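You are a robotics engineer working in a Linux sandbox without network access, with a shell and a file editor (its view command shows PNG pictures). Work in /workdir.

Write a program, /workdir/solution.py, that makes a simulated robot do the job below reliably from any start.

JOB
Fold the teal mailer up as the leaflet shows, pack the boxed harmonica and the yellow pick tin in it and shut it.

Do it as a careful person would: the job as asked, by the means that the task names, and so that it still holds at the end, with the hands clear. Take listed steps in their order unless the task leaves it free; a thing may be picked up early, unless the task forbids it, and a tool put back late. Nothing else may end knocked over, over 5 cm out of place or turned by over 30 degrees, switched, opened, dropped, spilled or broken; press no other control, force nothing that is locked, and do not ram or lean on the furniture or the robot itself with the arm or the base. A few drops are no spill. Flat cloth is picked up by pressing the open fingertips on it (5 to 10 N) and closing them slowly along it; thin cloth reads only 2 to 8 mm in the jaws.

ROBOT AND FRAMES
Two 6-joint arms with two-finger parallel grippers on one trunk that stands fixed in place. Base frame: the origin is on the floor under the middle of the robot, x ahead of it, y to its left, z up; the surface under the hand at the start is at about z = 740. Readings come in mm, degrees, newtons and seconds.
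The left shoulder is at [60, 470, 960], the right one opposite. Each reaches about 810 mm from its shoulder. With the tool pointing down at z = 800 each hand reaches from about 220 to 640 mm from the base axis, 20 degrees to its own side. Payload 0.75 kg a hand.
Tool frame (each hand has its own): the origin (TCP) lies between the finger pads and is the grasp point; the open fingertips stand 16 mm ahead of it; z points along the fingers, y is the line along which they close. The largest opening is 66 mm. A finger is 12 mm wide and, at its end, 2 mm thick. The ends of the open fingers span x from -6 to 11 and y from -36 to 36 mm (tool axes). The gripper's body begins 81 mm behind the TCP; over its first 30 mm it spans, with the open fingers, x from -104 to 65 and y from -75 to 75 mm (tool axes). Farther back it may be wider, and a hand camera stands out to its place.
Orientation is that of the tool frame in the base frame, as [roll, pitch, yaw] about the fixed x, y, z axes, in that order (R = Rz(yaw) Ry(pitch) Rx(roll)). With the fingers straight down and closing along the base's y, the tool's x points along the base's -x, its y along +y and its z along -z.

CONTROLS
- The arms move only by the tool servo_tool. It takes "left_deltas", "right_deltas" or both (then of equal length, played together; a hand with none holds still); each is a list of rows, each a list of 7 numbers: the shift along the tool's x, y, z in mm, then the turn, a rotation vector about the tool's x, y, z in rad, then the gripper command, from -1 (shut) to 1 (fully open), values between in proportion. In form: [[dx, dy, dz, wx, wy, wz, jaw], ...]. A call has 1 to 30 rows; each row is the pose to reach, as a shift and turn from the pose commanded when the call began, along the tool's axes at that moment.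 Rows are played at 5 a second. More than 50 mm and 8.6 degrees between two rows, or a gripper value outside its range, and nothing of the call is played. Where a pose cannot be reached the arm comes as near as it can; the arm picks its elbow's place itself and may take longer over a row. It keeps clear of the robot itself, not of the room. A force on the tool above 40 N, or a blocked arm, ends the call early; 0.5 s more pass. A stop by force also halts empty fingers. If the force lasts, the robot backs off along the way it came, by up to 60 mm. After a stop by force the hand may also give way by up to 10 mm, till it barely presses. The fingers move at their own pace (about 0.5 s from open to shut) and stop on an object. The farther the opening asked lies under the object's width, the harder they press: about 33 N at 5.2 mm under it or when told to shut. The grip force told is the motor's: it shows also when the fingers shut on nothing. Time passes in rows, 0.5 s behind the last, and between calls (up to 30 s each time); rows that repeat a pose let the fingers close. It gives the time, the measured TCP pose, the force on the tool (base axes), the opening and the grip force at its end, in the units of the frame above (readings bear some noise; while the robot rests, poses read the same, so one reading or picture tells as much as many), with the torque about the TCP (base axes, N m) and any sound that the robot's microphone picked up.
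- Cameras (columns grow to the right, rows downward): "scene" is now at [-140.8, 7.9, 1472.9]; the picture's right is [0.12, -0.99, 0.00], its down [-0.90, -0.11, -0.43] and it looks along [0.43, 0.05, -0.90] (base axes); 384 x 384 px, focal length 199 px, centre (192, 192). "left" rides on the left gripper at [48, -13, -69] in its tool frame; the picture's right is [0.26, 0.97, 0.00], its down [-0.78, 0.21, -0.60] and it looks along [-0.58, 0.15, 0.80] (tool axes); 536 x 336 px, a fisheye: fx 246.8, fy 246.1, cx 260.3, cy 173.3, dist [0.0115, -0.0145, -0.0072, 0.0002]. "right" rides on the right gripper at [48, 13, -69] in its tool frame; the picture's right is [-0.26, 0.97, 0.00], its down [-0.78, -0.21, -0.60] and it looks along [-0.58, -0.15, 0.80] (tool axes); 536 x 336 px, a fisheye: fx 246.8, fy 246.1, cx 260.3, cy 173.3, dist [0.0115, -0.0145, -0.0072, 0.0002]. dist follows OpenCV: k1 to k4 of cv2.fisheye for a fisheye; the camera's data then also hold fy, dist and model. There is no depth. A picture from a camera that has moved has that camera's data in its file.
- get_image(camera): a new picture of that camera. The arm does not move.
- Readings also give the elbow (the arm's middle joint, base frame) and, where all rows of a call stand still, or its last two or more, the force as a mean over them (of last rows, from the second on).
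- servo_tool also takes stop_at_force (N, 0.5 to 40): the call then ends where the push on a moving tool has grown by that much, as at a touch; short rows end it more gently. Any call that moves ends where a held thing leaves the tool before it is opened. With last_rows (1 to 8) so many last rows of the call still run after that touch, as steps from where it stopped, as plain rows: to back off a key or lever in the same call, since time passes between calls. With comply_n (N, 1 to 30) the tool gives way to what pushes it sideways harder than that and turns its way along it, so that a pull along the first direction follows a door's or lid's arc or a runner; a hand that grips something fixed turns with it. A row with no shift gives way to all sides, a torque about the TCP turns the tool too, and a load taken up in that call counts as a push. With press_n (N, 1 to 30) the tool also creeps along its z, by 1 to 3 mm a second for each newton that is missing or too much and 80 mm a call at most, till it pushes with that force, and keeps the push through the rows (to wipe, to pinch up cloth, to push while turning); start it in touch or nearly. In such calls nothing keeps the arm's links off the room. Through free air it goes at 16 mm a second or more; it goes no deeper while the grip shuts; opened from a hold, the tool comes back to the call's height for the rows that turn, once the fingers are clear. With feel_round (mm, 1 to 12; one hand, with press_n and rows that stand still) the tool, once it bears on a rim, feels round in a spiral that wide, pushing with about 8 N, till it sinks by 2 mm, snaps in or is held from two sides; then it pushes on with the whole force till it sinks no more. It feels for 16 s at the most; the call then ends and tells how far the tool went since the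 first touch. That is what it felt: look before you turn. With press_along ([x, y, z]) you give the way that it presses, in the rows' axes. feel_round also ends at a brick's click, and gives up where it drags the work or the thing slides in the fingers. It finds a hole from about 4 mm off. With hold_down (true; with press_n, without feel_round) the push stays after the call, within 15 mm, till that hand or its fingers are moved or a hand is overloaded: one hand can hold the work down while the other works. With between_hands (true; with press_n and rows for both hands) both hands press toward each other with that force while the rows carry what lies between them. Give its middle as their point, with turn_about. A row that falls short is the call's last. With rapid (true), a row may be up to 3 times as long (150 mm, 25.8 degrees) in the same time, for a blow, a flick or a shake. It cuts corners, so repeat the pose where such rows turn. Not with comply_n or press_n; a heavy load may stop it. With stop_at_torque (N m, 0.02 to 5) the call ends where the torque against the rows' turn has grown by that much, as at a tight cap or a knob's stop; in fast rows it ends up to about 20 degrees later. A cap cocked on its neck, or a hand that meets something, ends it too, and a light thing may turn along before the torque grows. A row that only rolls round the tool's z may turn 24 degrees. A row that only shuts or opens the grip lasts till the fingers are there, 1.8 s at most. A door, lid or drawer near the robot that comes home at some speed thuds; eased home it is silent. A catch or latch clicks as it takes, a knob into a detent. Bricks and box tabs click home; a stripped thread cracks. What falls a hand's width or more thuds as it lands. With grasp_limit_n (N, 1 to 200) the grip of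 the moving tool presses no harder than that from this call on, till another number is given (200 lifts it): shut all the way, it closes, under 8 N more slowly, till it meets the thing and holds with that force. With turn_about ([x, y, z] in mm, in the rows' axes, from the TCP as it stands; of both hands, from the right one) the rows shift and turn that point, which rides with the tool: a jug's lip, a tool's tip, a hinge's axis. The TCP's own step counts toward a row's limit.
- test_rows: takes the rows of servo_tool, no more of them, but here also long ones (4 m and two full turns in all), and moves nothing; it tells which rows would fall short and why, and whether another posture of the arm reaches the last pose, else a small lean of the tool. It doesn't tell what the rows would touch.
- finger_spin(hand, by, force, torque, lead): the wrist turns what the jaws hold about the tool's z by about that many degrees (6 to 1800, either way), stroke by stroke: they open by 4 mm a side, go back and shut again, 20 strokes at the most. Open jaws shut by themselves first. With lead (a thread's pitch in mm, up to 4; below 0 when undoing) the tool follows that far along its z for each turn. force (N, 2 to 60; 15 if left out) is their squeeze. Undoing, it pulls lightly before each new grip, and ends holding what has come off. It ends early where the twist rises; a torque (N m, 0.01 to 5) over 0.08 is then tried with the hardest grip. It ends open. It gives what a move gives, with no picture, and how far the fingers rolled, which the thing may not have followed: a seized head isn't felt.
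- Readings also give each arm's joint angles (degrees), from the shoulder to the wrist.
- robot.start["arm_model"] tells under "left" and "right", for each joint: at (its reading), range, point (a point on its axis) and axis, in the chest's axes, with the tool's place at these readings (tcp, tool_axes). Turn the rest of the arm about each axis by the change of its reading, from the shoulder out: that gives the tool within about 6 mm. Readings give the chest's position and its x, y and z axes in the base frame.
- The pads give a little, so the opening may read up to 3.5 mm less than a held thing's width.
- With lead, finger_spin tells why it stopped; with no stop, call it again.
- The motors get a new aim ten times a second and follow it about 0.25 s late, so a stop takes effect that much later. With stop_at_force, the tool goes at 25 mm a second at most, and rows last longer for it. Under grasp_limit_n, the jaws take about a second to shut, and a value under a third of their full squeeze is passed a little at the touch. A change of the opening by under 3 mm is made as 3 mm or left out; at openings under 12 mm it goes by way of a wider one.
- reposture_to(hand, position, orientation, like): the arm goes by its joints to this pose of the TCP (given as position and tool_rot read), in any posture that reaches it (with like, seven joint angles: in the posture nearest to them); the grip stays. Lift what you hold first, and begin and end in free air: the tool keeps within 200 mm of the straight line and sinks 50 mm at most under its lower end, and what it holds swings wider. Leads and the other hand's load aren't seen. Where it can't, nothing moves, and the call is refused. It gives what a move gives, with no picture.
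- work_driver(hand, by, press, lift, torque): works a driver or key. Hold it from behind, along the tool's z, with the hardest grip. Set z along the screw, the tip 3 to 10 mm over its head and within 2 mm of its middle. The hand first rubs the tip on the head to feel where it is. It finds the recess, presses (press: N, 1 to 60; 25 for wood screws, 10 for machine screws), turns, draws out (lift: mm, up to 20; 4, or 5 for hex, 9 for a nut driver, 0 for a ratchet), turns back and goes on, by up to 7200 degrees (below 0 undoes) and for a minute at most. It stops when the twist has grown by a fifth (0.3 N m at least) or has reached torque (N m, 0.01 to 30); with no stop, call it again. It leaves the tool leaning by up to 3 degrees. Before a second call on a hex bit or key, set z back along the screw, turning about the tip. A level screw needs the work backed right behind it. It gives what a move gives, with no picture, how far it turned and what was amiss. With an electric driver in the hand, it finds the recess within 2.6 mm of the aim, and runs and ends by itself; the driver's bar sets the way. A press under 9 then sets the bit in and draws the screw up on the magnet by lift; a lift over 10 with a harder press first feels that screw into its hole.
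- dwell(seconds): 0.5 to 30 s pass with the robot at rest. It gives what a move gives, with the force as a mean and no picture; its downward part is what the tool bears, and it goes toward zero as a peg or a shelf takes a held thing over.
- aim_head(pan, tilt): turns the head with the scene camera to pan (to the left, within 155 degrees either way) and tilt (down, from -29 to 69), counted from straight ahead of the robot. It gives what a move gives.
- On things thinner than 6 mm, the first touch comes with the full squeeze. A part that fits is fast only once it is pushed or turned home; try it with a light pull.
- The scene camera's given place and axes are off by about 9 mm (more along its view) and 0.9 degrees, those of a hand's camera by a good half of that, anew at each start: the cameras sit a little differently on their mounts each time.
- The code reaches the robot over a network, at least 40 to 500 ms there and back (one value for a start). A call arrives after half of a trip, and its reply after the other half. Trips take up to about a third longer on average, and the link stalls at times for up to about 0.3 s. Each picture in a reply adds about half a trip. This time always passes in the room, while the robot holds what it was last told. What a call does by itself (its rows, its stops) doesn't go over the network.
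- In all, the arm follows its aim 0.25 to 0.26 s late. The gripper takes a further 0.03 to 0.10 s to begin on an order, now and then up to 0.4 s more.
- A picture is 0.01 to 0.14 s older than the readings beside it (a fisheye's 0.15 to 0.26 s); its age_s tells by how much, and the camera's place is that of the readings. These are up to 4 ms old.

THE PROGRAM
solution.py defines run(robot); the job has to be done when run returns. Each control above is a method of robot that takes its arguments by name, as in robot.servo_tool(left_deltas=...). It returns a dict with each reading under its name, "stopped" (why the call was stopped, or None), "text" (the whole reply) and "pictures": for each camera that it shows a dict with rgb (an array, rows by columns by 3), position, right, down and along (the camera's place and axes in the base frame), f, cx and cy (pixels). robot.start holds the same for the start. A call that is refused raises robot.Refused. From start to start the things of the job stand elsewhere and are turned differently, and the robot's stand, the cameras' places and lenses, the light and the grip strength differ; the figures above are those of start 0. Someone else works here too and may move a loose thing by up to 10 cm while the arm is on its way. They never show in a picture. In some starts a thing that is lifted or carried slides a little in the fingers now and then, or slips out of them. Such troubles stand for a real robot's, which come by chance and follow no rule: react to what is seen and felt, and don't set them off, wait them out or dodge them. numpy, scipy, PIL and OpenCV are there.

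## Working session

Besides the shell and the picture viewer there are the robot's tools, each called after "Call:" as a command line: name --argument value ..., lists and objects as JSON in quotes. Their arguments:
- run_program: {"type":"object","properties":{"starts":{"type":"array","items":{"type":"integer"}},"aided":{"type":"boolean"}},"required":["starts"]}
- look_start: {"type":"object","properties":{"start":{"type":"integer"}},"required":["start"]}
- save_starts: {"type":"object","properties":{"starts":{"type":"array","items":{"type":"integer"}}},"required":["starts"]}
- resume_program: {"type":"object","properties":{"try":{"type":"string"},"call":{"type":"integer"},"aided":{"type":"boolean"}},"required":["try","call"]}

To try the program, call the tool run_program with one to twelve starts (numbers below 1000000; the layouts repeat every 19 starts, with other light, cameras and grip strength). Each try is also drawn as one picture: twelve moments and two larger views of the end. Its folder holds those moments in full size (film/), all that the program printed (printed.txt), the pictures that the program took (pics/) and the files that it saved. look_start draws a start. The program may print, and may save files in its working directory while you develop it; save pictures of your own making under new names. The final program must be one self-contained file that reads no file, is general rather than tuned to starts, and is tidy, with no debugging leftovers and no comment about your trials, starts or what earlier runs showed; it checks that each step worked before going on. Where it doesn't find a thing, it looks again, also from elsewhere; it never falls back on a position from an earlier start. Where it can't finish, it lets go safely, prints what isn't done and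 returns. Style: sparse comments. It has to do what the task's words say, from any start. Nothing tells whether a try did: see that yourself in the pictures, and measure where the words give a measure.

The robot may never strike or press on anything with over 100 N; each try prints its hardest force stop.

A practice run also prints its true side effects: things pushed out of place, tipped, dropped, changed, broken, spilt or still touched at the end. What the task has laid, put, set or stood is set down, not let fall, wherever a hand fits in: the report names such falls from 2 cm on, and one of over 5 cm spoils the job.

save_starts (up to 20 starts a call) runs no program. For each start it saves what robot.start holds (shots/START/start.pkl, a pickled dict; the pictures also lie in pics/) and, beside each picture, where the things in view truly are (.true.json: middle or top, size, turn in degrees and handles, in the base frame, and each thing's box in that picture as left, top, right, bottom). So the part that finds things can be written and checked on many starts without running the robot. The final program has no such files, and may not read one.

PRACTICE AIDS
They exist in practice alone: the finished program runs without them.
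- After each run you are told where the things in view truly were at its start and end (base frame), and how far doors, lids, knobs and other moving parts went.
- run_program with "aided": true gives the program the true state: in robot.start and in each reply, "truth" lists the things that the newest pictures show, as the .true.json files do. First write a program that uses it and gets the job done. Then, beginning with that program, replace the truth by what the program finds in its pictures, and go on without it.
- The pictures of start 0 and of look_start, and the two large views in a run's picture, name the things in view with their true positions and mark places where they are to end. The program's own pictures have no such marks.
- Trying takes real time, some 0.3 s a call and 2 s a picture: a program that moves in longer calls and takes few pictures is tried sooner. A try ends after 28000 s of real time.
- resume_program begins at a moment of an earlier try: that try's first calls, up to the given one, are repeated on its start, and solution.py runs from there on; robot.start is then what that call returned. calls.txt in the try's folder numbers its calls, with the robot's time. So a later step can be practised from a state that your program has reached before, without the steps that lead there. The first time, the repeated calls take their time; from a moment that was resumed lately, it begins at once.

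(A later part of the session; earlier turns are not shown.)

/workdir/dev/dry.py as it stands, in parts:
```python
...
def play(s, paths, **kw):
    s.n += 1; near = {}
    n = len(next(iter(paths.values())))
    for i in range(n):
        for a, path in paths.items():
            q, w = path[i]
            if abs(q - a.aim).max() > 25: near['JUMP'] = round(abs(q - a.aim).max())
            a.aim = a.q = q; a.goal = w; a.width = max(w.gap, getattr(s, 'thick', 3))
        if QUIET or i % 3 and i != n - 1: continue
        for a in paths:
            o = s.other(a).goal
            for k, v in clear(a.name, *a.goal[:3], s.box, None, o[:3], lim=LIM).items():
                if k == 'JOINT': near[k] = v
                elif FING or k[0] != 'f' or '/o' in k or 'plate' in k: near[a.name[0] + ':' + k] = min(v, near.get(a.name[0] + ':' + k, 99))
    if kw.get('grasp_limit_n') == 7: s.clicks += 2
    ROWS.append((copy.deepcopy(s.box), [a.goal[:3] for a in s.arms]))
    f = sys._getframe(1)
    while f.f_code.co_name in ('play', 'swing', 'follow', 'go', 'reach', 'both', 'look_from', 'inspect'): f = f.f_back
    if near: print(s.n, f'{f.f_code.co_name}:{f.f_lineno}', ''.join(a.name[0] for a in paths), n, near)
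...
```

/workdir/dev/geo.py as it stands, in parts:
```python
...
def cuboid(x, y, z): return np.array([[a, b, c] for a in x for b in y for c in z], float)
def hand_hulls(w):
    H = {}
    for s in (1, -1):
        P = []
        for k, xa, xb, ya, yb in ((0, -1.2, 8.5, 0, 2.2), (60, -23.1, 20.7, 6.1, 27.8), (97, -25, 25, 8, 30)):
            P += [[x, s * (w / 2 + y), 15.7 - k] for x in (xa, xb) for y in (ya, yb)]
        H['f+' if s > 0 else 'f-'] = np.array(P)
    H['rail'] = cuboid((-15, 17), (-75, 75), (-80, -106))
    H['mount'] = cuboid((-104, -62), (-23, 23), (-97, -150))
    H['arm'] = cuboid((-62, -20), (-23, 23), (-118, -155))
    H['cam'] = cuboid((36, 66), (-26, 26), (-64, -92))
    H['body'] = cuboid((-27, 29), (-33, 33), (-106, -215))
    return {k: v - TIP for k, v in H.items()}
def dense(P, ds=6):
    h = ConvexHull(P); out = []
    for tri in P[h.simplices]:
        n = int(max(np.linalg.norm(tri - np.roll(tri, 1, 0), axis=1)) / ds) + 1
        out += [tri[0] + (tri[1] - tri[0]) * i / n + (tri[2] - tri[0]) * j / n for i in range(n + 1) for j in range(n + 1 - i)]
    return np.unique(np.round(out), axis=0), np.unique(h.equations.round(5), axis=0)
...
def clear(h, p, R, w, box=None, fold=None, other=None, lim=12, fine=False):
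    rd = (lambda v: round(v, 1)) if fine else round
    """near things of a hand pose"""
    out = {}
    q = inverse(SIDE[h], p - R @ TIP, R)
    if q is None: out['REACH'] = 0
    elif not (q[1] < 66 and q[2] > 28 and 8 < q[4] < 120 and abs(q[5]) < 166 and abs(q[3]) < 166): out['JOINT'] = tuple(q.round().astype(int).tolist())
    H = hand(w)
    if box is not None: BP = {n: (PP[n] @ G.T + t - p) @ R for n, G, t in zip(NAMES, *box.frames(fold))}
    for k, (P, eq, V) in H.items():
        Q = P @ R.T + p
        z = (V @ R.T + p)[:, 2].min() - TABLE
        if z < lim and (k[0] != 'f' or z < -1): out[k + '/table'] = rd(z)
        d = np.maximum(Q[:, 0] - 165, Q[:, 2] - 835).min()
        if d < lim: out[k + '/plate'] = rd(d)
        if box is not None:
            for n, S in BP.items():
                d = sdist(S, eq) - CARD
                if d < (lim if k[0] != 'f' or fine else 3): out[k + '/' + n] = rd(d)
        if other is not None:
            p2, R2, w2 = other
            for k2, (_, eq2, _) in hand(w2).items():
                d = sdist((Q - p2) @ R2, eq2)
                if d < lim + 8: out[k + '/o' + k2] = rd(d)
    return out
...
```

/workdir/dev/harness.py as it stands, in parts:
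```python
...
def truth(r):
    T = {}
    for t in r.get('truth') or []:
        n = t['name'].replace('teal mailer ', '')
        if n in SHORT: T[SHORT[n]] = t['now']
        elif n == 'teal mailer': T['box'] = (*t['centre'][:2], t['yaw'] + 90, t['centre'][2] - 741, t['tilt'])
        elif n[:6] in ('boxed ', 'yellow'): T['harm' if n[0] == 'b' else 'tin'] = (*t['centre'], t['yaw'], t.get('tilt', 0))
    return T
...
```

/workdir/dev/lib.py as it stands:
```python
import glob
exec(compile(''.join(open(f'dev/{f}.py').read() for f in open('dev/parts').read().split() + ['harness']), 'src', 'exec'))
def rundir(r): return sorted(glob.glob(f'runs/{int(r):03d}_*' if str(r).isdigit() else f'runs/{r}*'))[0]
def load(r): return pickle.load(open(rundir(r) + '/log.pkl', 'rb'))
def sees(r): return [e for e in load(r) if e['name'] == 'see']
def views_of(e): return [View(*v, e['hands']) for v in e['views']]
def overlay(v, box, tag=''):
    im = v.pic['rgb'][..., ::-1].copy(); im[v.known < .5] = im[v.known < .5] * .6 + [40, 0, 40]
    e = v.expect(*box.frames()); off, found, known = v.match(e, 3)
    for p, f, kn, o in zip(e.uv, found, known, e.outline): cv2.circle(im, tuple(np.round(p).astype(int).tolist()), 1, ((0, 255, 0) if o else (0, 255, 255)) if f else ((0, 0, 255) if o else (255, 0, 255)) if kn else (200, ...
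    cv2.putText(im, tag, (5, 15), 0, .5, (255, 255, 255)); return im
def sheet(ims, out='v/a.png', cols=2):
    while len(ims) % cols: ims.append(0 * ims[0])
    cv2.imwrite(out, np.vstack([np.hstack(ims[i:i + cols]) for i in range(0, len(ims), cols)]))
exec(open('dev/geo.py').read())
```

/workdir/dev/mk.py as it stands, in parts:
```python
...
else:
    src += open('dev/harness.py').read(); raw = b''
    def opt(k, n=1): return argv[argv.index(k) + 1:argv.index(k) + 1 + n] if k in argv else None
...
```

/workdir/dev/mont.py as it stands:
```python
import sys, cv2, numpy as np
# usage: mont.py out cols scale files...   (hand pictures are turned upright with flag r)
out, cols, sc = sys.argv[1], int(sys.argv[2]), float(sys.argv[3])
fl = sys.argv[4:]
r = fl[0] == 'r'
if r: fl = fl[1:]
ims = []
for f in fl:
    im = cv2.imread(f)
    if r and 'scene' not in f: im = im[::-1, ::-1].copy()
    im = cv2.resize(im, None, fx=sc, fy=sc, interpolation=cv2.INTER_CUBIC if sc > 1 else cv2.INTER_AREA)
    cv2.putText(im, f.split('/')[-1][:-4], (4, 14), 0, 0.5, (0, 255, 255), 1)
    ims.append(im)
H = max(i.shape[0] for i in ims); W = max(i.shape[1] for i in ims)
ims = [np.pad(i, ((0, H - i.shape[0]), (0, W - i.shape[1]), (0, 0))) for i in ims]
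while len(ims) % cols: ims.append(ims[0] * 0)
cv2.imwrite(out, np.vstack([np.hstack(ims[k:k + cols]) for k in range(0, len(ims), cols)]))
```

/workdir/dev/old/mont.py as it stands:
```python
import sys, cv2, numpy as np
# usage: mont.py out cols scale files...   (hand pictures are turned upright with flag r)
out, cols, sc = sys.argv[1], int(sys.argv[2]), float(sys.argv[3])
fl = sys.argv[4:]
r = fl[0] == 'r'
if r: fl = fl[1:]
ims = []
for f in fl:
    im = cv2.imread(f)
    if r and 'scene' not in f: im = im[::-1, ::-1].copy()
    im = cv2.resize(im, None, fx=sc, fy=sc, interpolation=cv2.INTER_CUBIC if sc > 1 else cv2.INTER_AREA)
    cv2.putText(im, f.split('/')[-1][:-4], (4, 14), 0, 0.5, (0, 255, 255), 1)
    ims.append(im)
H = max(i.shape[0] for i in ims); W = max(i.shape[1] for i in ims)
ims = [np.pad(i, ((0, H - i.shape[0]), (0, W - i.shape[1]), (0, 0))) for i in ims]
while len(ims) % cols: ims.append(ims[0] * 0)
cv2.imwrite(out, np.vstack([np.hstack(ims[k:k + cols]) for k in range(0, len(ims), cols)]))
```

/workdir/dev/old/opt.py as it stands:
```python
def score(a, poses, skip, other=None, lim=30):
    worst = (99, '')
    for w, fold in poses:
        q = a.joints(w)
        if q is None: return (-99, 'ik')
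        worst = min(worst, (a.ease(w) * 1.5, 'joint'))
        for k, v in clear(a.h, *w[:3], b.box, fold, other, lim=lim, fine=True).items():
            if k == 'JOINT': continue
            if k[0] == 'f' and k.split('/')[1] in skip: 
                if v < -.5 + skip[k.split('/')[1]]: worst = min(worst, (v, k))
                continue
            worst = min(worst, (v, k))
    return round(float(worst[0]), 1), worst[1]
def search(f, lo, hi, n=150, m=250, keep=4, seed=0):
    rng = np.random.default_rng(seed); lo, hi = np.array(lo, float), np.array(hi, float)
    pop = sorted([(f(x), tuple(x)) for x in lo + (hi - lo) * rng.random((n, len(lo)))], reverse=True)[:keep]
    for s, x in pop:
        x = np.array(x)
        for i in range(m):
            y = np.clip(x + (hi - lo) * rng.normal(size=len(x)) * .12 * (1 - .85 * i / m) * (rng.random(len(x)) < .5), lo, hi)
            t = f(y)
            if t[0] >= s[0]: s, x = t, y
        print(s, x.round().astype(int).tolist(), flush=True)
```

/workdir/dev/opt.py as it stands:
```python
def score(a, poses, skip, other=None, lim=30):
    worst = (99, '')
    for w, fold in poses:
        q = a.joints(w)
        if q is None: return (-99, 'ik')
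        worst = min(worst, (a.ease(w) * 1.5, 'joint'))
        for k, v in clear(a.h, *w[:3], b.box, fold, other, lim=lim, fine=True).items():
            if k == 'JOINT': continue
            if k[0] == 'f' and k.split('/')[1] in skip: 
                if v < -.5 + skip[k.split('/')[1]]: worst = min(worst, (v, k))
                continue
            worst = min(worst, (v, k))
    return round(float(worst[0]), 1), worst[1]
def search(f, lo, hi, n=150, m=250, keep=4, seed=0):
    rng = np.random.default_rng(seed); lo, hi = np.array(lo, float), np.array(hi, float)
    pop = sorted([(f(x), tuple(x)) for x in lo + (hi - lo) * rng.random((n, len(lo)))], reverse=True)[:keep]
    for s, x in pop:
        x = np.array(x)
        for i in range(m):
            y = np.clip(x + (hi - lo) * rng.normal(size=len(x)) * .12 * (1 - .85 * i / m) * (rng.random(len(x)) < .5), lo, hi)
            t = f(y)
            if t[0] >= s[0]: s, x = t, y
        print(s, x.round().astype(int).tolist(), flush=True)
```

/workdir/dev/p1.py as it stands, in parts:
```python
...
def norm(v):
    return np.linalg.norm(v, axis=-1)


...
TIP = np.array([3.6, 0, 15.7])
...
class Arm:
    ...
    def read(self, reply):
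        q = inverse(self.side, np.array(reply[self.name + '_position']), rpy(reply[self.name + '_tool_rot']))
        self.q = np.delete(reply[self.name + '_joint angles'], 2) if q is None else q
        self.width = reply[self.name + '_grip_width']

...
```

Call:
run_program --starts '[3,14]' --aided true

```text
start 3: the program ran to its end; ended at 1360 s after 654 calls; force stops 0; side effects: tee basket was pushed out of place; picture: runs/055_start3/film.png
truly, at the start (base frame, mm): teal mailer middle [369.0, 18.0, 741.0], turned -56.0 degrees; boxed harmonica middle [437.0, 308.0, 750.0], turned -117.0 degrees; teal mailer inside top [372.0, 20.0, 743.0], turned -56.0 degrees; yellow pick tin middle [335.0, -280.0, 748.0], turned -90.0 degrees; teal mailer right front ear middle [361.0, -118.0, 741.0], turned to -0.0 degrees (shut 90.0, open 0.0); teal mailer front wall middle [299.0, -29.0, 741.0], turned to 0.0 degrees (shut 90.0, open 0.0); teal mailer right outer wall middle [435.0, -81.0, 741.0], turned to -0.0 degrees (shut 90.0, open 0.0); teal mailer left back ear middle [376.0, 154.0, 741.0], turned to 0.0 degrees (shut 90.0, open 0.0); teal mailer right wall top middle [454.0, -109.0, 741.0], turned to 0.0 degrees (shut 90.0, open 0.0); teal mailer left lid wing middle [451.0, 193.0, 741.0], turned to 0.0 degrees (shut 90.0, open 0.0); teal mailer left wall top middle [283.0, 144.0, 741.0], turned to 0.0 degrees (shut 90.0, open 0.0); teal mailer right inner wall middle [473.0, -137.0, 741.0], turned to 0.0 degrees (shut 90.0, open 0.0); teal mailer left outer wall middle [302.0, 116.0, 741.0], turned to -0.0 degrees (shut 90.0, open 0.0); teal mailer left inner wall middle [264.0, 172.0, 741.0], turned to 0.0 degrees (shut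 90.0, open 0.0); teal mailer back wall middle [438.0, 65.0, 741.0], turned to -0.0 degrees (shut 90.0, open 0.0); teal mailer right back ear middle [498.0, -26.0, 741.0], turned to 0.0 degrees (shut 90.0, open 0.0)
truly, at the end (base frame, mm): teal mailer middle [301.0, -33.0, 741.0], turned -119.0 degrees; boxed harmonica middle [321.0, -46.0, 753.0], turned -119.0 degrees; yellow pick tin middle [284.0, -21.0, 751.0], turned -109.0 degrees; teal mailer right lid wing middle [262.0, -97.0, 815.0], turned to 94.6 degrees (shut 90.0, open 0.0); teal mailer right wall top middle [260.0, -108.0, 802.0], turned to 92.5 degrees (shut 90.0, open 0.0); orange t-shirt middle [424.0, -423.0, 770.0], its own corners (two of the hem, then the upper outer ends) [[453.0, -476.0, 746.0], [435.0, -409.0, 745.0], [525.0, -354.0, 745.0], [338.0, -437.0, 745.0]], the middle of its top edge [452.0, -350.0, 751.0], 21% lying open; teal mailer right outer wall middle [258.0, -110.0, 772.0], turned to 89.6 degrees (shut 90.0, open 0.0); teal mailer right inner wall middle [261.0, -104.0, 772.0], turned to 86.8 degrees (shut 90.0, open 0.0); teal mailer lid middle [310.0, -38.0, 833.0], turned to 53.7 degrees (shut 90.0, open 0.0); shirt basket middle [447.0, -466.0, 785.0], turned 6.0 degrees; teal mailer left lid wing middle [335.0, 34.0, 815.0], turned to 94.2 degrees (shut 90.0, open 0.0); teal mailer left wall top middle [342.0, 42.0, 802.0], turned to 91.9 degrees (shut 90.0, open 0.0); teal mailer back wall middle [347.0, -59.0, 772.0], turned to 90.8 degrees (shut 90.0, open 0.0); teal mailer tuck flap middle [250.0, -5.0, 856.0], turned to 50.5 degrees (shut 90.0, open 0.0); teal mailer left outer wall middle [344.0, 45.0, 772.0], turned to 89.6 degrees (shut 90.0, open 0.0);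 teal mailer front wall middle [254.0, -7.0, 772.0], turned to 90.9 degrees (shut 90.0, open 0.0)
truly, parts that move: teal mailer right front ear turns from 90 (shut) to 0 (open) degrees: -0 at the start, -29.7 to 145.6 on the way, 89.5 at the end; teal mailer front wall turns from 90 (shut) to 0 (open) degrees: 0 at the start, 0 to 147.4 on the way, 90.9 at the end; teal mailer right outer wall turns from 90 (shut) to 0 (open) degrees: -0 at the start, -0 to 90.4 on the way, 89.6 at the end; teal mailer left back ear turns from 90 (shut) to 0 (open) degrees: 0 at the start, -30.7 to 144.9 on the way, 89.5 at the end; teal mailer right wall top turns from 90 (shut) to 0 (open) degrees: 0 at the start, 0 to 93.3 on the way, 92.5 at the end; teal mailer left lid wing turns from 90 (shut) to 0 (open) degrees: 0 at the start, -0.1 to 160.7 on the way, 94.2 at the end; teal mailer left wall top turns from 90 (shut) to 0 (open) degrees: 0 at the start, 0 to 99.4 on the way, 91.9 at the end; teal mailer right inner wall turns from 90 (shut) to 0 (open) degrees: 0 at the start, -0.1 to 110.1 on the way, 86.8 at the end
Trying to fold the right ears in: the mailer does not look as it should
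 at call 155
Trying to shut the lid: the lid does not stay shut
 at call 464
Trying to shut the lid: the lid does not stay shut
 at call 509
Trying to shut the lid: the lid does not stay shut
 at call 553
Trying to shut the lid: the lid does not stay shut
 at call 598
Trying to shut the lid: the lid does not stay shut
 at call 642
GAVE UP 12

start 14: the program ran to its end; ended at 1096 s after 512 calls; force stops 5, the hardest at 40 N; side effects: tee basket was pushed out of place; picture: runs/055_start14/film.png
truly, at the start (base frame, mm): teal mailer middle [242.0, -2.0, 741.0], turned -90.0 degrees; boxed harmonica middle [359.0, 405.0, 750.0], turned -111.0 degrees; teal mailer inside top [246.0, -2.0, 743.0], turned -90.0 degrees; yellow pick tin middle [285.0, -280.0, 748.0], turned -90.0 degrees; teal mailer right back ear middle [325.0, -110.0, 741.0], turned to 0.0 degrees (shut 90.0, open 0.0); teal mailer right lid wing middle [409.0, -101.0, 741.0], turned to 0.0 degrees (shut 90.0, open 0.0); teal mailer back wall middle [327.0, -1.0, 741.0], turned to -0.0 degrees (shut 90.0, open 0.0); teal mailer right outer wall middle [243.0, -121.0, 741.0], turned to -0.0 degrees (shut 90.0, open 0.0); teal mailer lid middle [409.0, -1.0, 741.0], turned to -0.0 degrees (shut 90.0, open 0.0); teal mailer right wall top middle [243.0, -154.0, 741.0], turned to 0.0 degrees (shut 90.0, open 0.0); teal mailer right inner wall middle [243.0, -188.0, 741.0], turned to 0.0 degrees (shut 90.0, open 0.0); teal mailer tuck flap middle [488.0, -1.0, 741.0], turned to -0.0 degrees (shut 90.0, open 0.0); teal mailer right front ear middle [160.0, -110.0, 741.0], turned to -0.0 degrees (shut 90.0, open 0.0); teal mailer left back ear middle [325.0, 107.0,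 741.0], turned to 0.0 degrees (shut 90.0, open 0.0); teal mailer left lid wing middle [409.0, 98.0, 741.0], turned to 0.0 degrees (shut 90.0, open 0.0); teal mailer front wall middle [159.0, -2.0, 741.0], turned to 0.0 degrees (shut 90.0, open 0.0)
truly, at the end (base frame, mm): teal mailer middle [396.0, 46.0, 741.0], turned -107.0 degrees; boxed harmonica middle [359.0, 405.0, 750.0], turned -111.0 degrees; teal mailer inside top [400.0, 45.0, 743.0], turned -107.0 degrees; yellow pick tin middle [250.0, -166.0, 748.0], turned -56.0 degrees; teal mailer left lid wing middle [491.0, 121.0, 854.0], turned to 0.0 degrees (shut 90.0, open 0.0); teal mailer left front ear middle [391.0, 139.0, 772.0], turned to 84.1 degrees (shut 90.0, open 0.0); teal mailer left inner wall middle [450.0, 224.0, 742.0], turned to 0.3 degrees (shut 90.0, open 0.0); teal mailer right lid wing middle [433.0, -69.0, 854.0], turned to 1.1 degrees (shut 90.0, open 0.0); teal mailer left wall top middle [441.0, 192.0, 742.0], turned to 0.9 degrees (shut 90.0, open 0.0); teal mailer left outer wall middle [431.0, 160.0, 742.0], turned to 0.0 degrees (shut 90.0, open 0.0); teal mailer right wall top middle [360.0, -73.0, 793.0], turned to 55.4 degrees (shut 90.0, open 0.0); teal mailer right inner wall middle [367.0, -50.0, 816.0], turned to 31.8 degrees (shut 90.0, open 0.0); teal mailer left back ear middle [454.0, 119.0, 774.0], turned to 84.7 degrees (shut 90.0, open 0.0); teal mailer tuck flap middle [472.0, 23.0, 931.0], turned to 0.0 degrees (shut 90.0, open 0.0); orange t-shirt middle [544.0, -328.0, 768.0], its own corners (two of the hem, then the upper outer ends) [[585.0, -400.0, 746.0], [582.0, -340.0, 746.0], [648.0, -259.0, 745.0], [460.0, -376.0, 745.0]], the middle of its top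 edge [586.0, -264.0, 753.0], 19% lying open; teal mailer front wall middle [343.0, 62.0, 772.0], turned to 86.5 degrees (shut 90.0, open 0.0)
truly, parts that move: teal mailer right back ear turns from 90 (shut) to 0 (open) degrees: 0 at the start, -22.4 to 139.8 on the way, 81.9 at the end; teal mailer right lid wing turns from 90 (shut) to 0 (open) degrees: 0 at the start, 0 to 1.1 on the way, 1.1 at the end; teal mailer back wall turns from 90 (shut) to 0 (open) degrees: -0 at the start, -0 to 145.9 on the way, 82.1 at the end; teal mailer right outer wall turns from 90 (shut) to 0 (open) degrees: -0 at the start, -1.2 to 91.2 on the way, 52.3 at the end; teal mailer lid turns from 90 (shut) to 0 (open) degrees: -0 at the start, -0.4 to 0.5 on the way, 0.5 at the end; teal mailer right wall top turns from 90 (shut) to 0 (open) degrees: 0 at the start, -0.2 to 96.9 on the way, 55.4 at the end; teal mailer right inner wall turns from 90 (shut) to 0 (open) degrees: 0 at the start, -1.5 to 115.1 on the way, 31.8 at the end; teal mailer tuck flap turns from 90 (shut) to 0 (open) degrees: -0 at the start, -0 to -0 on the way, 0 at the end
Trying to fold the right ears in: stopped in row 3 (right hand): the force on the tool passed its limit at 40 N (the readings are from after the stop); the commanded pose is now the measured one
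 at call 168
Trying to fold the right ears in: stopped in row 3 (right hand): the force on the tool passed its limit at 40 N (the readings are from after the stop); the commanded pose is now the measured one
 at call 238
Trying to raise, roll and lock the right side wall: the side wall does not stay up
 at call 321
Trying to raise, roll and lock the right side wall: the tabs do not click
 at call 378
Trying to raise, roll and lock the right side wall: stopped in row 7 (right hand): the force on the tool passed its limit at 40 N (the readings are from after the stop); the commanded pose is now the measured one
 at call 418
Trying to raise, roll and lock the right side wall: stopped in row 6 (right hand): the force on the tool passed its limit at 40 N (the readings are from after the stop); the commanded pose is now the measured one
 at call 457
Trying to raise, roll and lock the right side wall: stopped in row 6 (right hand): the force on the tool passed its limit at 40 N (the readings are from after the stop); the commanded pose is now the measured one
 at call 500
GAVE UP 5
```

```bash
cd /workdir; grep -E '#|==|TEXT' runs/055_start3/trace.txt | cut -c1-150 | head -90
```

```text
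== 0 find the mailer (after call 0)
   # mount left 1.0 [-1.5  0.7 10. ]
   # mount right 1.0 [-4.2  4.5  4.7]
   # cal 14 0.63 [364.  12.  33.] [375.9  14.9  33.8   0.1   0.2   0.1   0.5  -3.2   3.2  -0.    0.2   2.3  -0.6  -0.4   0.7   0.8  -2.1  -0.5   0.   
== 1 raise the front wall (after call 31)
   # see 2 far16 185/211 375,15,34 jump -1,0,0 err 6,-3,0
   # see 2 far16 575/581 341,-22,47 jump 11,-2,0 err 8,-2,0
   # see 1 far0 113/139 341,-24,47 jump 0,-2,0 err 8,-4,0
   # see 1 far0 99/100 341,-24,47 jump 1,0,0 err 8,-4,0
   # see 1 far8 101/104 345,-19,48 jump 4,6,1 err 7,-3,0 *F=8(9)
   # see 2 far16 563/570 345,-18,48 jump 0,0,0 err 7,-1,0 *F=85(87)
== 2 raise the back wall (after call 69)
   # see 1 far0 151/155 346,-20,48 jump 1,-1,0 err 8,-3,0
   # see 1 far0 130/140 347,-16,49 jump 1,4,1 err 9,-1,1
   # see 1 far8 129/131 349,-17,48 jump 2,-1,-1 err 9,-1,0 Lfe=-10(-14) *Lbe=5(3)
   # see 1 far8 127/130 348,-17,48 jump 0,0,0 err 8,-1,0 Lfe=-8(-14) *Lbe=24(23)
   # see 2 far16 513/565 392,-6,4 jump 7,-6,4 err 8,-3,0 Rfe=-10(-14) *B=84(84) *Lbe=3(4)
== 3 fold the left ears in (after call 109)
   # see 2 far16 526/579 392,-6,4 jump 0,0,0 err 8,-3,0 Rfe=-7(-14)
   # see 1 far0 83/100 391,-7,4 jump 0,-1,0 err 7,-4,0 Rfe=-7(-14)
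   # see 1 far16 140/142 394,18,-15 jump 4,3,0 err 9,-2,0 *Lfe=-13(-14) Rfe=-7(-14) *B=82(82) *Lbe=3(4)
   # see 1 far16 165/170 393,18,-15 jump 0,0,0 err 8,-1,0 *Lfe=80(81) Rfe=-7(-14) *B=69(69) *Lbe=84(85)
== 4 fold the right ears in (after call 147)
   # see 2 far16 509/518 392,19,-15 jump -2,1,0 err 8,-2,0
   # see 1 far0 77/111 393,19,-15 jump 1,0,0 err 9,-2,0
   # see 1 far48 87/135 392,19,-15 jump 1,0,1 err 8,-2,0
   # see 1 far48 81/113 393,18,-15 jump 1,-1,0 err 9,-3,0 *F=86(87) *Lfe=79(81) *Rfe=-13(-14) *B=67(69) *Lbe=84(85) *Rbe=-9(-8)
   # see 1 far125 87/135 392,19,-15 jump 1,0,1 err 8,-2,0
   # see 1 far125 81/114 393,18,-15 jump 1,-1,0 err 9,-3,0 *F=86(87) *Lfe=79(81) *Rfe=-14(-14) *B=67(69) *Lbe=84(85) *Rbe=-9(-8)
   # TROUBLE the mailer does not look as it should
   # see 2 far16 525/534 391,19,-15 jump 0,0,0 err 7,-2,0 *F=86(87) *Lfe=75(81) *Rfe=-13(-14) *B=70(69) *Lbe=82(85) *Rbe=-9(-8)
   # see 2 far16 518/529 391,19,-15 jump 0,0,0 err 7,-2,0 Lfe=75(81)
   # see 1 far0 82/110 393,18,-15 jump 1,-1,0 err 9,-3,0
   # see 1 far16 144/145 390,-14,15 jump 0,1,0 err 7,-4,0 *Rfe=-12(-14) *B=70(70) *Rbe=-7(-8)
   # see 1 far16 142/143 390,-15,15 jump 0,-1,0 err 7,-4,0 *Rfe=80(81) *B=68(68) *Rbe=88(88)
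== 5 raise, roll and lock the right side wall (after call 206)
   # see 1 far16 157/157 391,40,-18 jump -1,2,0 err 7,-4,0 *B=69(69)
   # see 1 far16 174/177 391,40,-18 jump 0,0,0 err 7,-4,0 *B=84(84)
   # see 1 far16 186/196 391,40,-17 jump 0,0,1 err 7,-4,0 Rfe=81(86) *Ro=46(46)
239 roll_side:1208 r11:-9,-87,20 e-4,-2,-11 w9.0 B=88 F=90 Ri=99 Rt=82 box=380/40/-18/1/0 TEXT ['heard: click, click']
   # see 1 far16 172/175 388,37,-18 jump -3,-2,-1 err 7,-5,0
== 6 raise, roll and lock the left side wall (after call 249)
   # see 2 far16 381/390 389,39,-18 jump 1,2,0 err 7,-3,0
   # see 1 far0 95/108 388,38,-18 jump -1,-1,0 err 6,-4,0
   # see 1 far16 136/172 393,-35,18 jump 1,3,0 err 7,-1,0 *B=88(88)
   # see 1 far16 173/208 393,-37,18 jump 0,-2,-1 err 8,-2,0 Lfe=81(86) Lbe=83(90) *Lo=45(46)
281 roll_side:1205 l4:-4,81,33 e1,-4,4 w20.7 Li=61 box=382/-33/18/1/0 TEXT ['stopped in row 3 (left hand): the held thing left the tool; the commanded
289 roll_side:1208 l14:-12,93,6 e-7,8,-25 w9.4 B=89 Li=100 Lt=81 box=377/-28/20/2/1 TEXT ['heard: click, click']
   # see 1 far16 144/164 387,-31,19 jump -6,6,1 err 7,-1,0
== 7 bend the tuck flap (after call 298)
   # see 1 far16 161/167 383,-5,-11 jump 3,-5,-1 err 7,-1,0 *lid=-0(-0) *tuck=2(0)
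   # see 1 far16 146/149 386,-9,-13 jump 3,-3,-2 err 8,-2,0 *lid=-8(-5) *tuck=58(55)
== 8 bend the left wing (after call 320)
   # see 1 far16 131/137 379,1,-9 jump -1,1,1 err 9,-2,0 *Lw=-1(0)
   # see 1 far16 133/136 378,1,-9 jump -1,0,0 err 8,-2,0 *Lw=42(42)
   # see 1 far16 137/142 378,1,-9 jump 0,0,0 err 8,-2,0 *Lw=93(94)
== 9 bend the right wing (after call 345)
   # see 2 far16 355/381 375,1,-9 jump -3,0,0 err 7,-3,-1
   # see 1 far0 98/104 376,1,-8 jump 0,0,0 err 8,-3,0
   # see 1 far16 150/154 371,0,10 jump -9,0,0 err 6,-3,-1 *Rw=1(0)
   # see 1 far16 145/149 372,0,10 jump 0,1,0 err 7,-4,-1 *Rw=43(43)
   # see 1 far16 149/154 373,1,11 jump 1,0,0 err 8,-3,0 *Rw=96(95)
== 10 pack the harmonica (after call 382)
   # see 2 far16 361/368 304,-31,-30 jump -1,1,0 err 7,-3,0
   # glimpse 0.74 [434.5 298.6  64.9]
   # hover 1.0 [499.4 317.6  88.5]
   # close 1.0 [496.6 318.   88.5]
   # see 1 far16 87/98 305,-30,-30 jump 1,0,1 err 7,-1,0
   # inside harmonica 0.42 [22.3 -2.2  0. ] 91.01988174709231
== 11 pack the pick tin (after call 414)
   # glimpse 0.89 [ 338.3 -292.7   -1.2]
   # hover 1.0 [ 334.5 -258.7    0.2]
   # close 1.0 [ 334.7 -258.5    0. ]
425 pack:1406 r5:19,-185,29 e9,0,-1 w48.8 tin=223/-200/774/-107/0 TEXT ["right hand out of reach, approached as far as the arm can: row 5 (row 5: the 
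   # see 1 far16 85/94 304,-31,-30 jump -1,0,0 err 6,-2,0
   # inside pick tin 0.74 [-16.6   5.8   0. ] 28.543429886194104
== 12 shut the lid (after call 435)
   # see 2 far16 360/368 305,-31,-30 jump 1,0,0 err 7,-2,0
   # see 1 far16 157/160 306,-31,-30 jump 1,0,0 err 8,-2,0 *lid=-5(-5) *tuck=54(55)
   # see 2 far16 275/304 307,-35,-30 jump 0,-4,0 err 8,-2,0 *lid=48(50) tuck=89(51)
   # TROUBLE the lid does not stay shut
   # see 2 far16 305/309 307,-36,-30 jump 0,-1,0 err 8,-3,0 *F=89(91) *B=92(91) *lid=49(50) *tuck=53(51) *Lw=91(94) *Rw=94(95)
   # see 2 far16 301/303 306,-35,-30 jump 0,0,0 err 7,-2,0
   # see 1 far16 117/125 308,-35,-30 jump 1,0,0 err 9,-2,0 *lid=50(50) *tuck=51(51)
   # see 2 far16 257/290 304,-34,-29 jump -3,2,1 err 7,-3,-1 *lid=50(52) tuck=89(52)
   # TROUBLE the lid does not stay shut
   # see 2 far16 288/289 304,-34,-29 jump -1,0,0 err 7,-3,-1 *F=90(91) *B=92(91) *lid=50(52) *tuck=54(52) *Lw=89(94) *Rw=97(95)
   # see 2 far16 286/290 304,-34,-29 jump 0,0,0 err 7,-3,-1 Lw=89(94)
   # see 1 far16 123/131 305,-33,-28 jump 2,1,1 err 8,-2,0 *lid=52(52) *tuck=52(52) Lw=89(94)
   # see 2 far16 266/301 307,-35,-29 jump 2,-2,-1 err 7,-2,0 *lid=50(53) tuck=88(50) Lw=89(94)
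```

View /workdir/runs/055_start14/film.png

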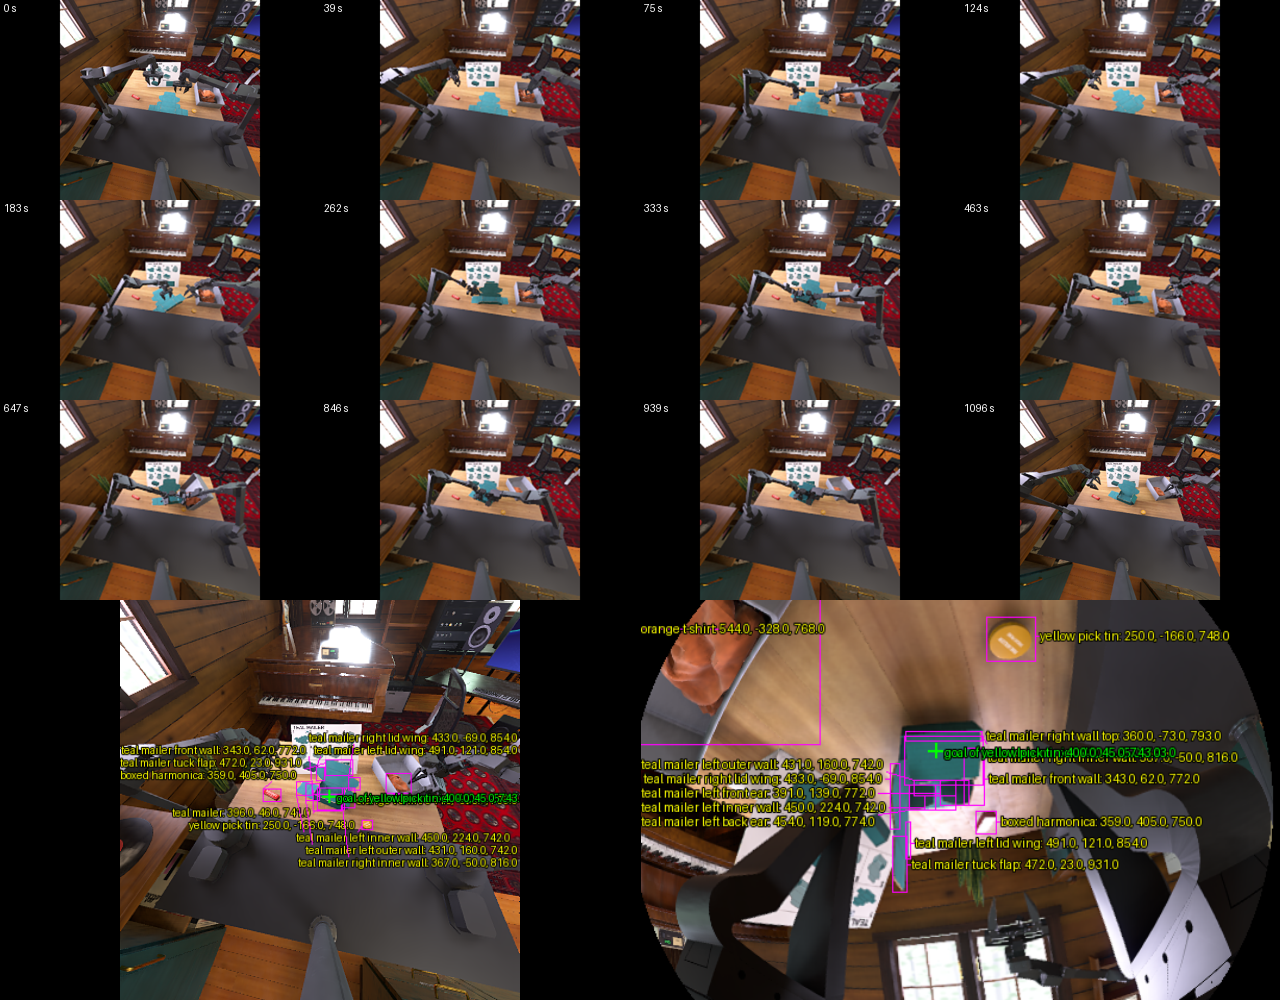

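```bash
cd /workdir && cat > /tmp/t.py <<'EOF'
exec(open('dev/lib.py').read())
import json
for s in range(19):
    T={}
    for f in glob.glob(f'shots/{s}/pics/*.true.json'):
        j=json.load(open(f)); 
        for t in (j if isinstance(j,list) else j.get('things',[])): T[t['name']]=t
    if s==0: print([k for k in T if 'teal' not in k]); print(T.get('shirt basket'))
    if 'shirt basket' in T: t=T['shirt basket']; print(s,t['centre'],t.get('size'),t['yaw'],end='; ')
print()
for r in ('055_start3','055_start14','054_start10'):
    last=None
    for e in load(r):
        if 'r' not in e: continue
        for t in e['r'].get('truth') or []:
            if t['name']=='shirt basket':
                c=np.array(t['centre'])
                if last is None or norm(c-last)>3: print(r,e['n'],c,t['yaw'],t.get('tilt')); last=c
EOF
python3 /tmp/t.py | cut -c1-900 | head -40
```

```text
['boxed harmonica', 'yellow pick tin']
None

055_start3 2 [ 565. -438.  785.] 0.0 0
055_start3 253 [ 447. -466.  785.] 6.0 0
055_start14 2 [ 515. -438.  785.] 0.0 0
055_start14 179 [ 389. -403.  785.] 3.0 0
055_start14 249 [ 433. -397.  785.] -2.0 0
054_start10 2 [ 565. -438.  785.] 0.0 0
```

```bash
cd /workdir && cat > /tmp/t.py <<'EOF'
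exec(open('dev/lib.py').read())
for r in ('055_start3','055_start14'):
    e=[e for e in load(r) if 'r' in e and any(t['name']=='shirt basket' for t in e['r'].get('truth') or [])]
    print([t for t in e[0]['r']['truth'] if t['name']=='shirt basket'], [x['n'] for x in e][:60])
for s in range(19):
    st=pickle.load(open(f'shots/{s}/start.pkl','rb'))
EOF
python3 /tmp/t.py | cut -c1-900; sed -n '/^16[0-9] /p;/^17[0-9] /p' runs/055_start14/trace.txt | cut -c1-170; sed -n '/^18[0-9] /p;/^19[0-9] /p;/^20[0-6] /p' runs/055_start3/trace.txt | cut -c1-140; python3 dev/mont.py v/a.png 4 1 shots/3/pics/*scene.png shots/14/pics/*scene.png shots/8/pics/*scene.png shots/2/pics/*scene.png
```

```text
[{'name': 'shirt basket', 'centre': [565.0, -438.0, 785.0], 'size': [310.0, 250.0, 90.0], 'yaw': 0.0, 'tilt': 0, 'foot_top_z': [740.0, 830.0]}] [2, 17, 253, 254, 255, 391, 392, 393, 396, 397, 398, 399, 414, 415, 416, 417, 418, 419, 420, 421, 422, 423, 424, 435, 436, 437, 438, 462, 463, 464, 465, 466, 467, 468, 469, 470, 471, 472, 473, 474, 475, 476, 477, 478, 479, 480, 481, 482, 507, 508, 509, 510, 511, 512, 513, 514, 515, 516, 517, 518]
[{'name': 'shirt basket', 'centre': [515.0, -438.0, 785.0], 'size': [310.0, 250.0, 90.0], 'yaw': 0.0, 'tilt': 0, 'foot_top_z': [740.0, 830.0]}] [2, 3, 4, 17, 28, 29, 40, 41, 42, 43, 52, 53, 54, 55, 76, 77, 78, 179, 180, 181, 182, 183, 184, 185, 186, 187, 249, 250, 251, 252, 253, 254, 255, 256, 257]
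160 settle:342 l1:-56,20,37 e0,0,-1 w33.8
161 grasp:954 l4:-56,20,37 e0,0,-1 w1.8 F=90 box=385/13/-15/1/0
162 take:971 l14:-45,-35,39 e1,0,1 w1.8 box=390/-15/14/3/1
163 take:974 l3:-53,21,36 e0,1,-2 w1.8 box=389/-14/15/1/0
164 fold_ears:1146 r10:0,-114,109 e0,1,-1 w65.8
165 fold_ears:1146 pic right
166 fold_ear:1132 r30:65,-161,98 w0.0
167 fold_ear:1132 r11:90,-184,96 e22,-6,34 w0.0 tin=280/-267/748/-103/0
168 fold_ear:1133 r8:98,-176,98 e15,-60,74 w0.0 box=388/-15/15/1/0 tin=280/-258/748/-100/0 TEXT ['stops so far: 1, the hardest at 40 N', 'stopped in row 3 (right hand): t
169 retreat:1466 l3:-55,21,36 e0,1,-1 w23.9 F=86 box=388/-15/15/0/0 TEXT ['stops so far: 1, the hardest at 40 N']
170 retreat:1469 l1:-54,30,47 e1,1,-4 w23.9 TEXT ['stops so far: 1, the hardest at 40 N']
171 retreat:1469 l1:-54,39,63 e1,1,-4 w23.9 TEXT ['stops so far: 1, the hardest at 40 N']
172 retreat:1469 l1:-54,49,78 e1,1,-4 w23.9 TEXT ['stops so far: 1, the hardest at 40 N']
173 retreat:1469 l1:-54,58,93 e1,1,-4 w23.9 TEXT ['stops so far: 1, the hardest at 40 N']
174 retreat:1466 r3:95,-176,99 e-2,1,1 w22.1 TEXT ['stops so far: 1, the hardest at 40 N']
175 retreat:1469 r1:83,-185,105 e-4,2,-3 w22.1 TEXT ['stops so far: 1, the hardest at 40 N']
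176 retreat:1469 r1:75,-196,115 e-3,3,-4 w22.1 TEXT ['stops so far: 1, the hardest at 40 N']
177 retreat:1469 r1:65,-208,126 e-4,2,-3 w22.1 TEXT ['stops so far: 1, the hardest at 40 N']
178 retreat:1469 r1:55,-219,136 e-4,2,-4 w22.1 TEXT ['stops so far: 1, the hardest at 40 N']
179 retreat:1472 l15:18,311,239 e-1,1,-1 w65.8 TEXT ['stops so far: 1, the hardest at 40 N']
180 grasp:954 l4:-56,17,39 e0,-3,1 w2.0 F=89 box=384/21/-15/1/0
181 take:971 l14:-49,-42,39 e-1,0,1 w2.0 box=383/-10/15/1/0
182 take:974 l3:-54,21,39 e0,1,1 w2.0
183 fold_ears:1146 r10:-1,-113,112 e-1,2,2 w65.9 F=90
184 fold_ears:1146 pic right
185 fold_ear:1132 r30:62,-160,96 w0.0
186 fold_ear:1132 r12:89,-186,96 e22,-7,34 w0.0 box=383/-11/15/1/0 tin=329/-263/748/-106/0
187 fold_ear:1133 r8:94,-129,29 e11,-13,5 w0.0 box=383/-11/15/0/0 tin=328/-256/748/-105/0
188 fold_ear:1134 r30:36,-53,30 w0.0 Rbe=146
189 fold_ear:1134 r2:40,-51,30 e2,4,6 w0.0 B=68 Rbe=152
190 insist:354 r7:39,-50,29 e2,4,5 w0.0
191 insist:354 r7:38,-50,28 e0,4,4 w0.0 Rbe=151
192 insist:354 r7:35,-51,25 e-2,3,1 w0.0 Rbe=149
193 fold_ear:1136 r10:28,-101,24 e1,3,0 w0.0 Rbe=88 box=383/-11/15/1/0
194 fold_ear:1137 r4:-12,-158,81 e2,2,0 w0.0
195 fold_ear:1132 r13:-97,-179,66 e-1,1,0 w0.0
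196 fold_ear:1133 r8:-80,-114,24 e-1,0,0 w0.0
197 fold_ear:1134 r30:-23,-59,26 w0.0 Rfe=139
198 fold_ear:1134 r2:-25,-58,26 e-1,3,2 w0.0 Rfe=146
199 insist:354 r7:-23,-58,26 e0,3,2 w0.0 Rfe=143
200 insist:354 r7:-23,-58,26 e0,2,2 w0.0 Rfe=140
201 insist:354 r7:-22,-59,27 e1,2,3 w0.0 Rfe=138
202 fold_ear:1136 r10:-21,-103,25 e-1,1,1 w0.0 Rfe=81
203 fold_ear:1137 r4:-26,-166,87 e-1,2,-1 w0.0
204 fold_ears:1146 r30:-9,-126,106 w65.5
205 fold_ears:1146 r11:-3,-115,110 e-3,0,0 w65.5
206 fold_ears:1146 pic right
```

View /workdir/v/a.png

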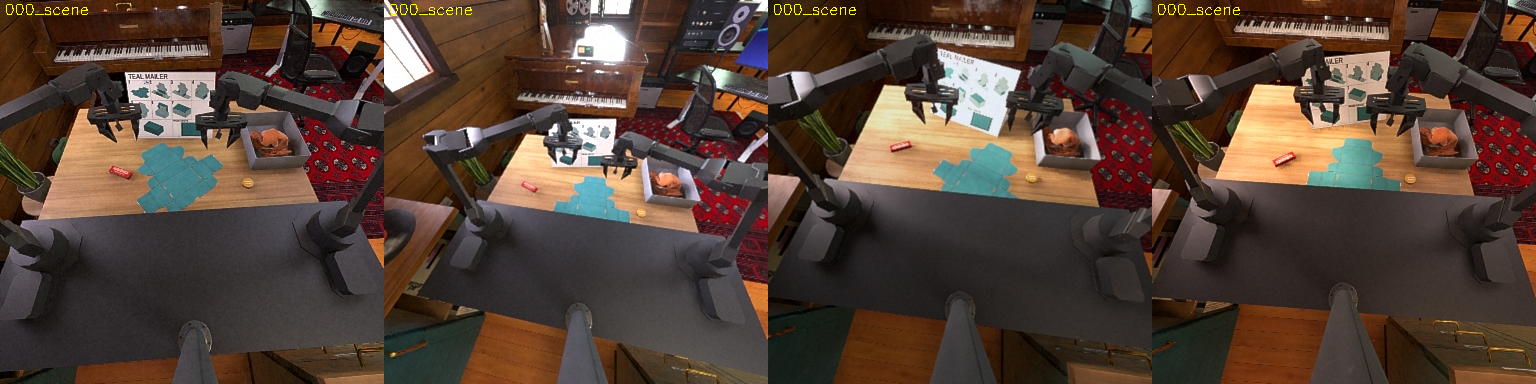

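```bash
cd /workdir && python3 - <<'EOF'
s=open('dev/geo.py').read()
a=s.index("def hand_hulls"); z=s.index("def dense")
s=s[:a]+'''def hand_hulls(w):
    H = {}
    for s in (1, -1):
        P = []
        for k, xa, xb, ya, yb in ((0, -1.2, 8.5, 0, 2.2), (60, -23.1, 20.7, 6.1, 27.8), (97, -25, 25, 8, 30)):
            P += [[x, s * (w / 2 + y), 15.7 - k] for x in (xa, xb) for y in (ya, yb)]
        H['f+' if s > 0 else 'f-'] = np.array(P)
    H['rail'] = cuboid((-15, 17), (-75, 75), (-80, -106))
    H['mount'] = cuboid((-104, -62), (-23, 23), (-97, -150))
    H['arm'] = cuboid((-62, -20), (-23, 23), (-118, -155))
    H['cam'] = cuboid((36, 66), (-26, 26), (-64, -92))
    H['body'] = cuboid((-27, 29), (-33, 33), (-106, -225))
    return {k: v - TIP for k, v in H.items()}
'''+s[z:]
s=s.replace('''        if box is not None:
            for n, S in BP.items():''','''        d = norm(Q - np.clip(Q, [360, -563, 700], [720, -313, 830])).min()
        if d < 25: out[k + '/BASKET'] = rd(d)
        if box is not None:
            for n, S in BP.items():''')
open('dev/geo.py','w').write(s)
s=open('dev/dry.py').read()
s=s.replace("or 'plate' in k","or 'plate' in k or 'BASKET' in k")
open('dev/dry.py','w').write(s)
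s=open('dev/harness.py').read()
s=s.replace("        elif n[:6] in (","        elif n == 'shirt basket': T['BASKET'] = (*t['centre'][:2], t['yaw'])\n        elif n[:6] in (")
open('dev/harness.py','w').write(s)
EOF
python3 dev/dry.py 'LIM=0; steps(1,13)' | grep -E 'BASKET|plate|==' | cut -c1-200; echo; python3 dev/dry.py 'LIM=0; b.box=Box((326,-40,-30)); steps(1,2)' | grep -E 'BASKET|plate|==' | cut -c1-200
python3 dev/dry.py '
for near in ((320,20),(240,-60),(370,-70)):
  for k in OUTLOOKS:
    w=outlook(b.right,near,*k); print({k:v for k,v in clear("right",*w[:3],lim=10).items() if "BASK" in k or "plate" in k},end="")
'
```

```text
== 1 raise the front wall
== 2 raise the back wall
== 3 fold the left ears in
== 4 fold the right ears in
83 fold_ear:1132 r 41 {'r:mount/BASKET': 0, 'r:arm/BASKET': 18, 'r:rail/BASKET': 3}
84 fold_ear:1133 r 8 {'r:rail/BASKET': 11, 'r:mount/BASKET': 25}
90 fold_ear:1137 r 4 {'r:rail/BASKET': 9}
91 fold_ear:1132 r 13 {'r:rail/BASKET': 0}
92 fold_ear:1133 r 8 {'r:rail/BASKET': 0, 'r:body/BASKET': 22}
93 fold_ear:1134 r 32 {'r:rail/BASKET': 24}
98 fold_ear:1137 r 4 {'r:rail/BASKET': 15}
99 fold_ears:1146 r 41 {'r:rail/BASKET': 16, 'r:mount/BASKET': 16}
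== 5 raise, roll and lock the right side wall
106 raise_side:1177 r 3 {'r:mount/BASKET': 15, 'r:arm/BASKET': 24}
107 raise_side:1178 r 5 {'r:mount/BASKET': 20}
== 6 raise, roll and lock the left side wall
== 7 bend the tuck flap
== 8 bend the left wing
== 9 bend the right wing
== 10 pack the harmonica
== 11 pack the pick tin
243 pick:1374 r 2 {'r:cam/BASKET': 23}
244 pick:1375 r 4 {'r:cam/BASKET': 0}
245 pick:1376 r 5 {'r:f+/BASKET': 18, 'r:cam/BASKET': 0}
246 pack:1404 r 4 {'r:f+/BASKET': 19, 'r:cam/BASKET': 3}
247 pack:1406 r 5 {'r:cam/BASKET': 20}
== 12 shut the lid
257 shut_lid:1441 r 22 {'r:f-/BASKET': 22, 'r:mount/BASKET': 0, 'r:rail/BASKET': 23, 'r:arm/BASKET': 21}
258 shut_lid:1442 r 7 {'r:mount/BASKET': 17}
275 shut_lid:1454 r 7 {'r:mount/BASKET': 3}
276 survey:926 lr 24 {'r:mount/BASKET': 10}

== 1 raise the front wall
== 2 raise the back wall
41 raise_back:1110 r 48 {'r:mount/BASKET': 2, 'r:arm/BASKET': 21}
42 raise_back:1111 r 56 {'r:mount/BASKET': 4, 'r:arm/BASKET': 24}
43 raise_back:1112 r 33 {'r:mount/BASKET': 4, 'r:arm/BASKET': 24}
44 raise_back:1113 r 3 {'r:mount/BASKET': 4, 'r:arm/BASKET': 24}
45 raise_back:1114 r 3 {'r:mount/BASKET': 0, 'r:arm/BASKET': 6}
46 survey:926 lr 33 {'r:mount/BASKET': 0, 'r:arm/BASKET': 10}
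{}{}{}{}{}{}{}{}{}{}{}{}{}{}{}{}{}{}{}{}{}
```

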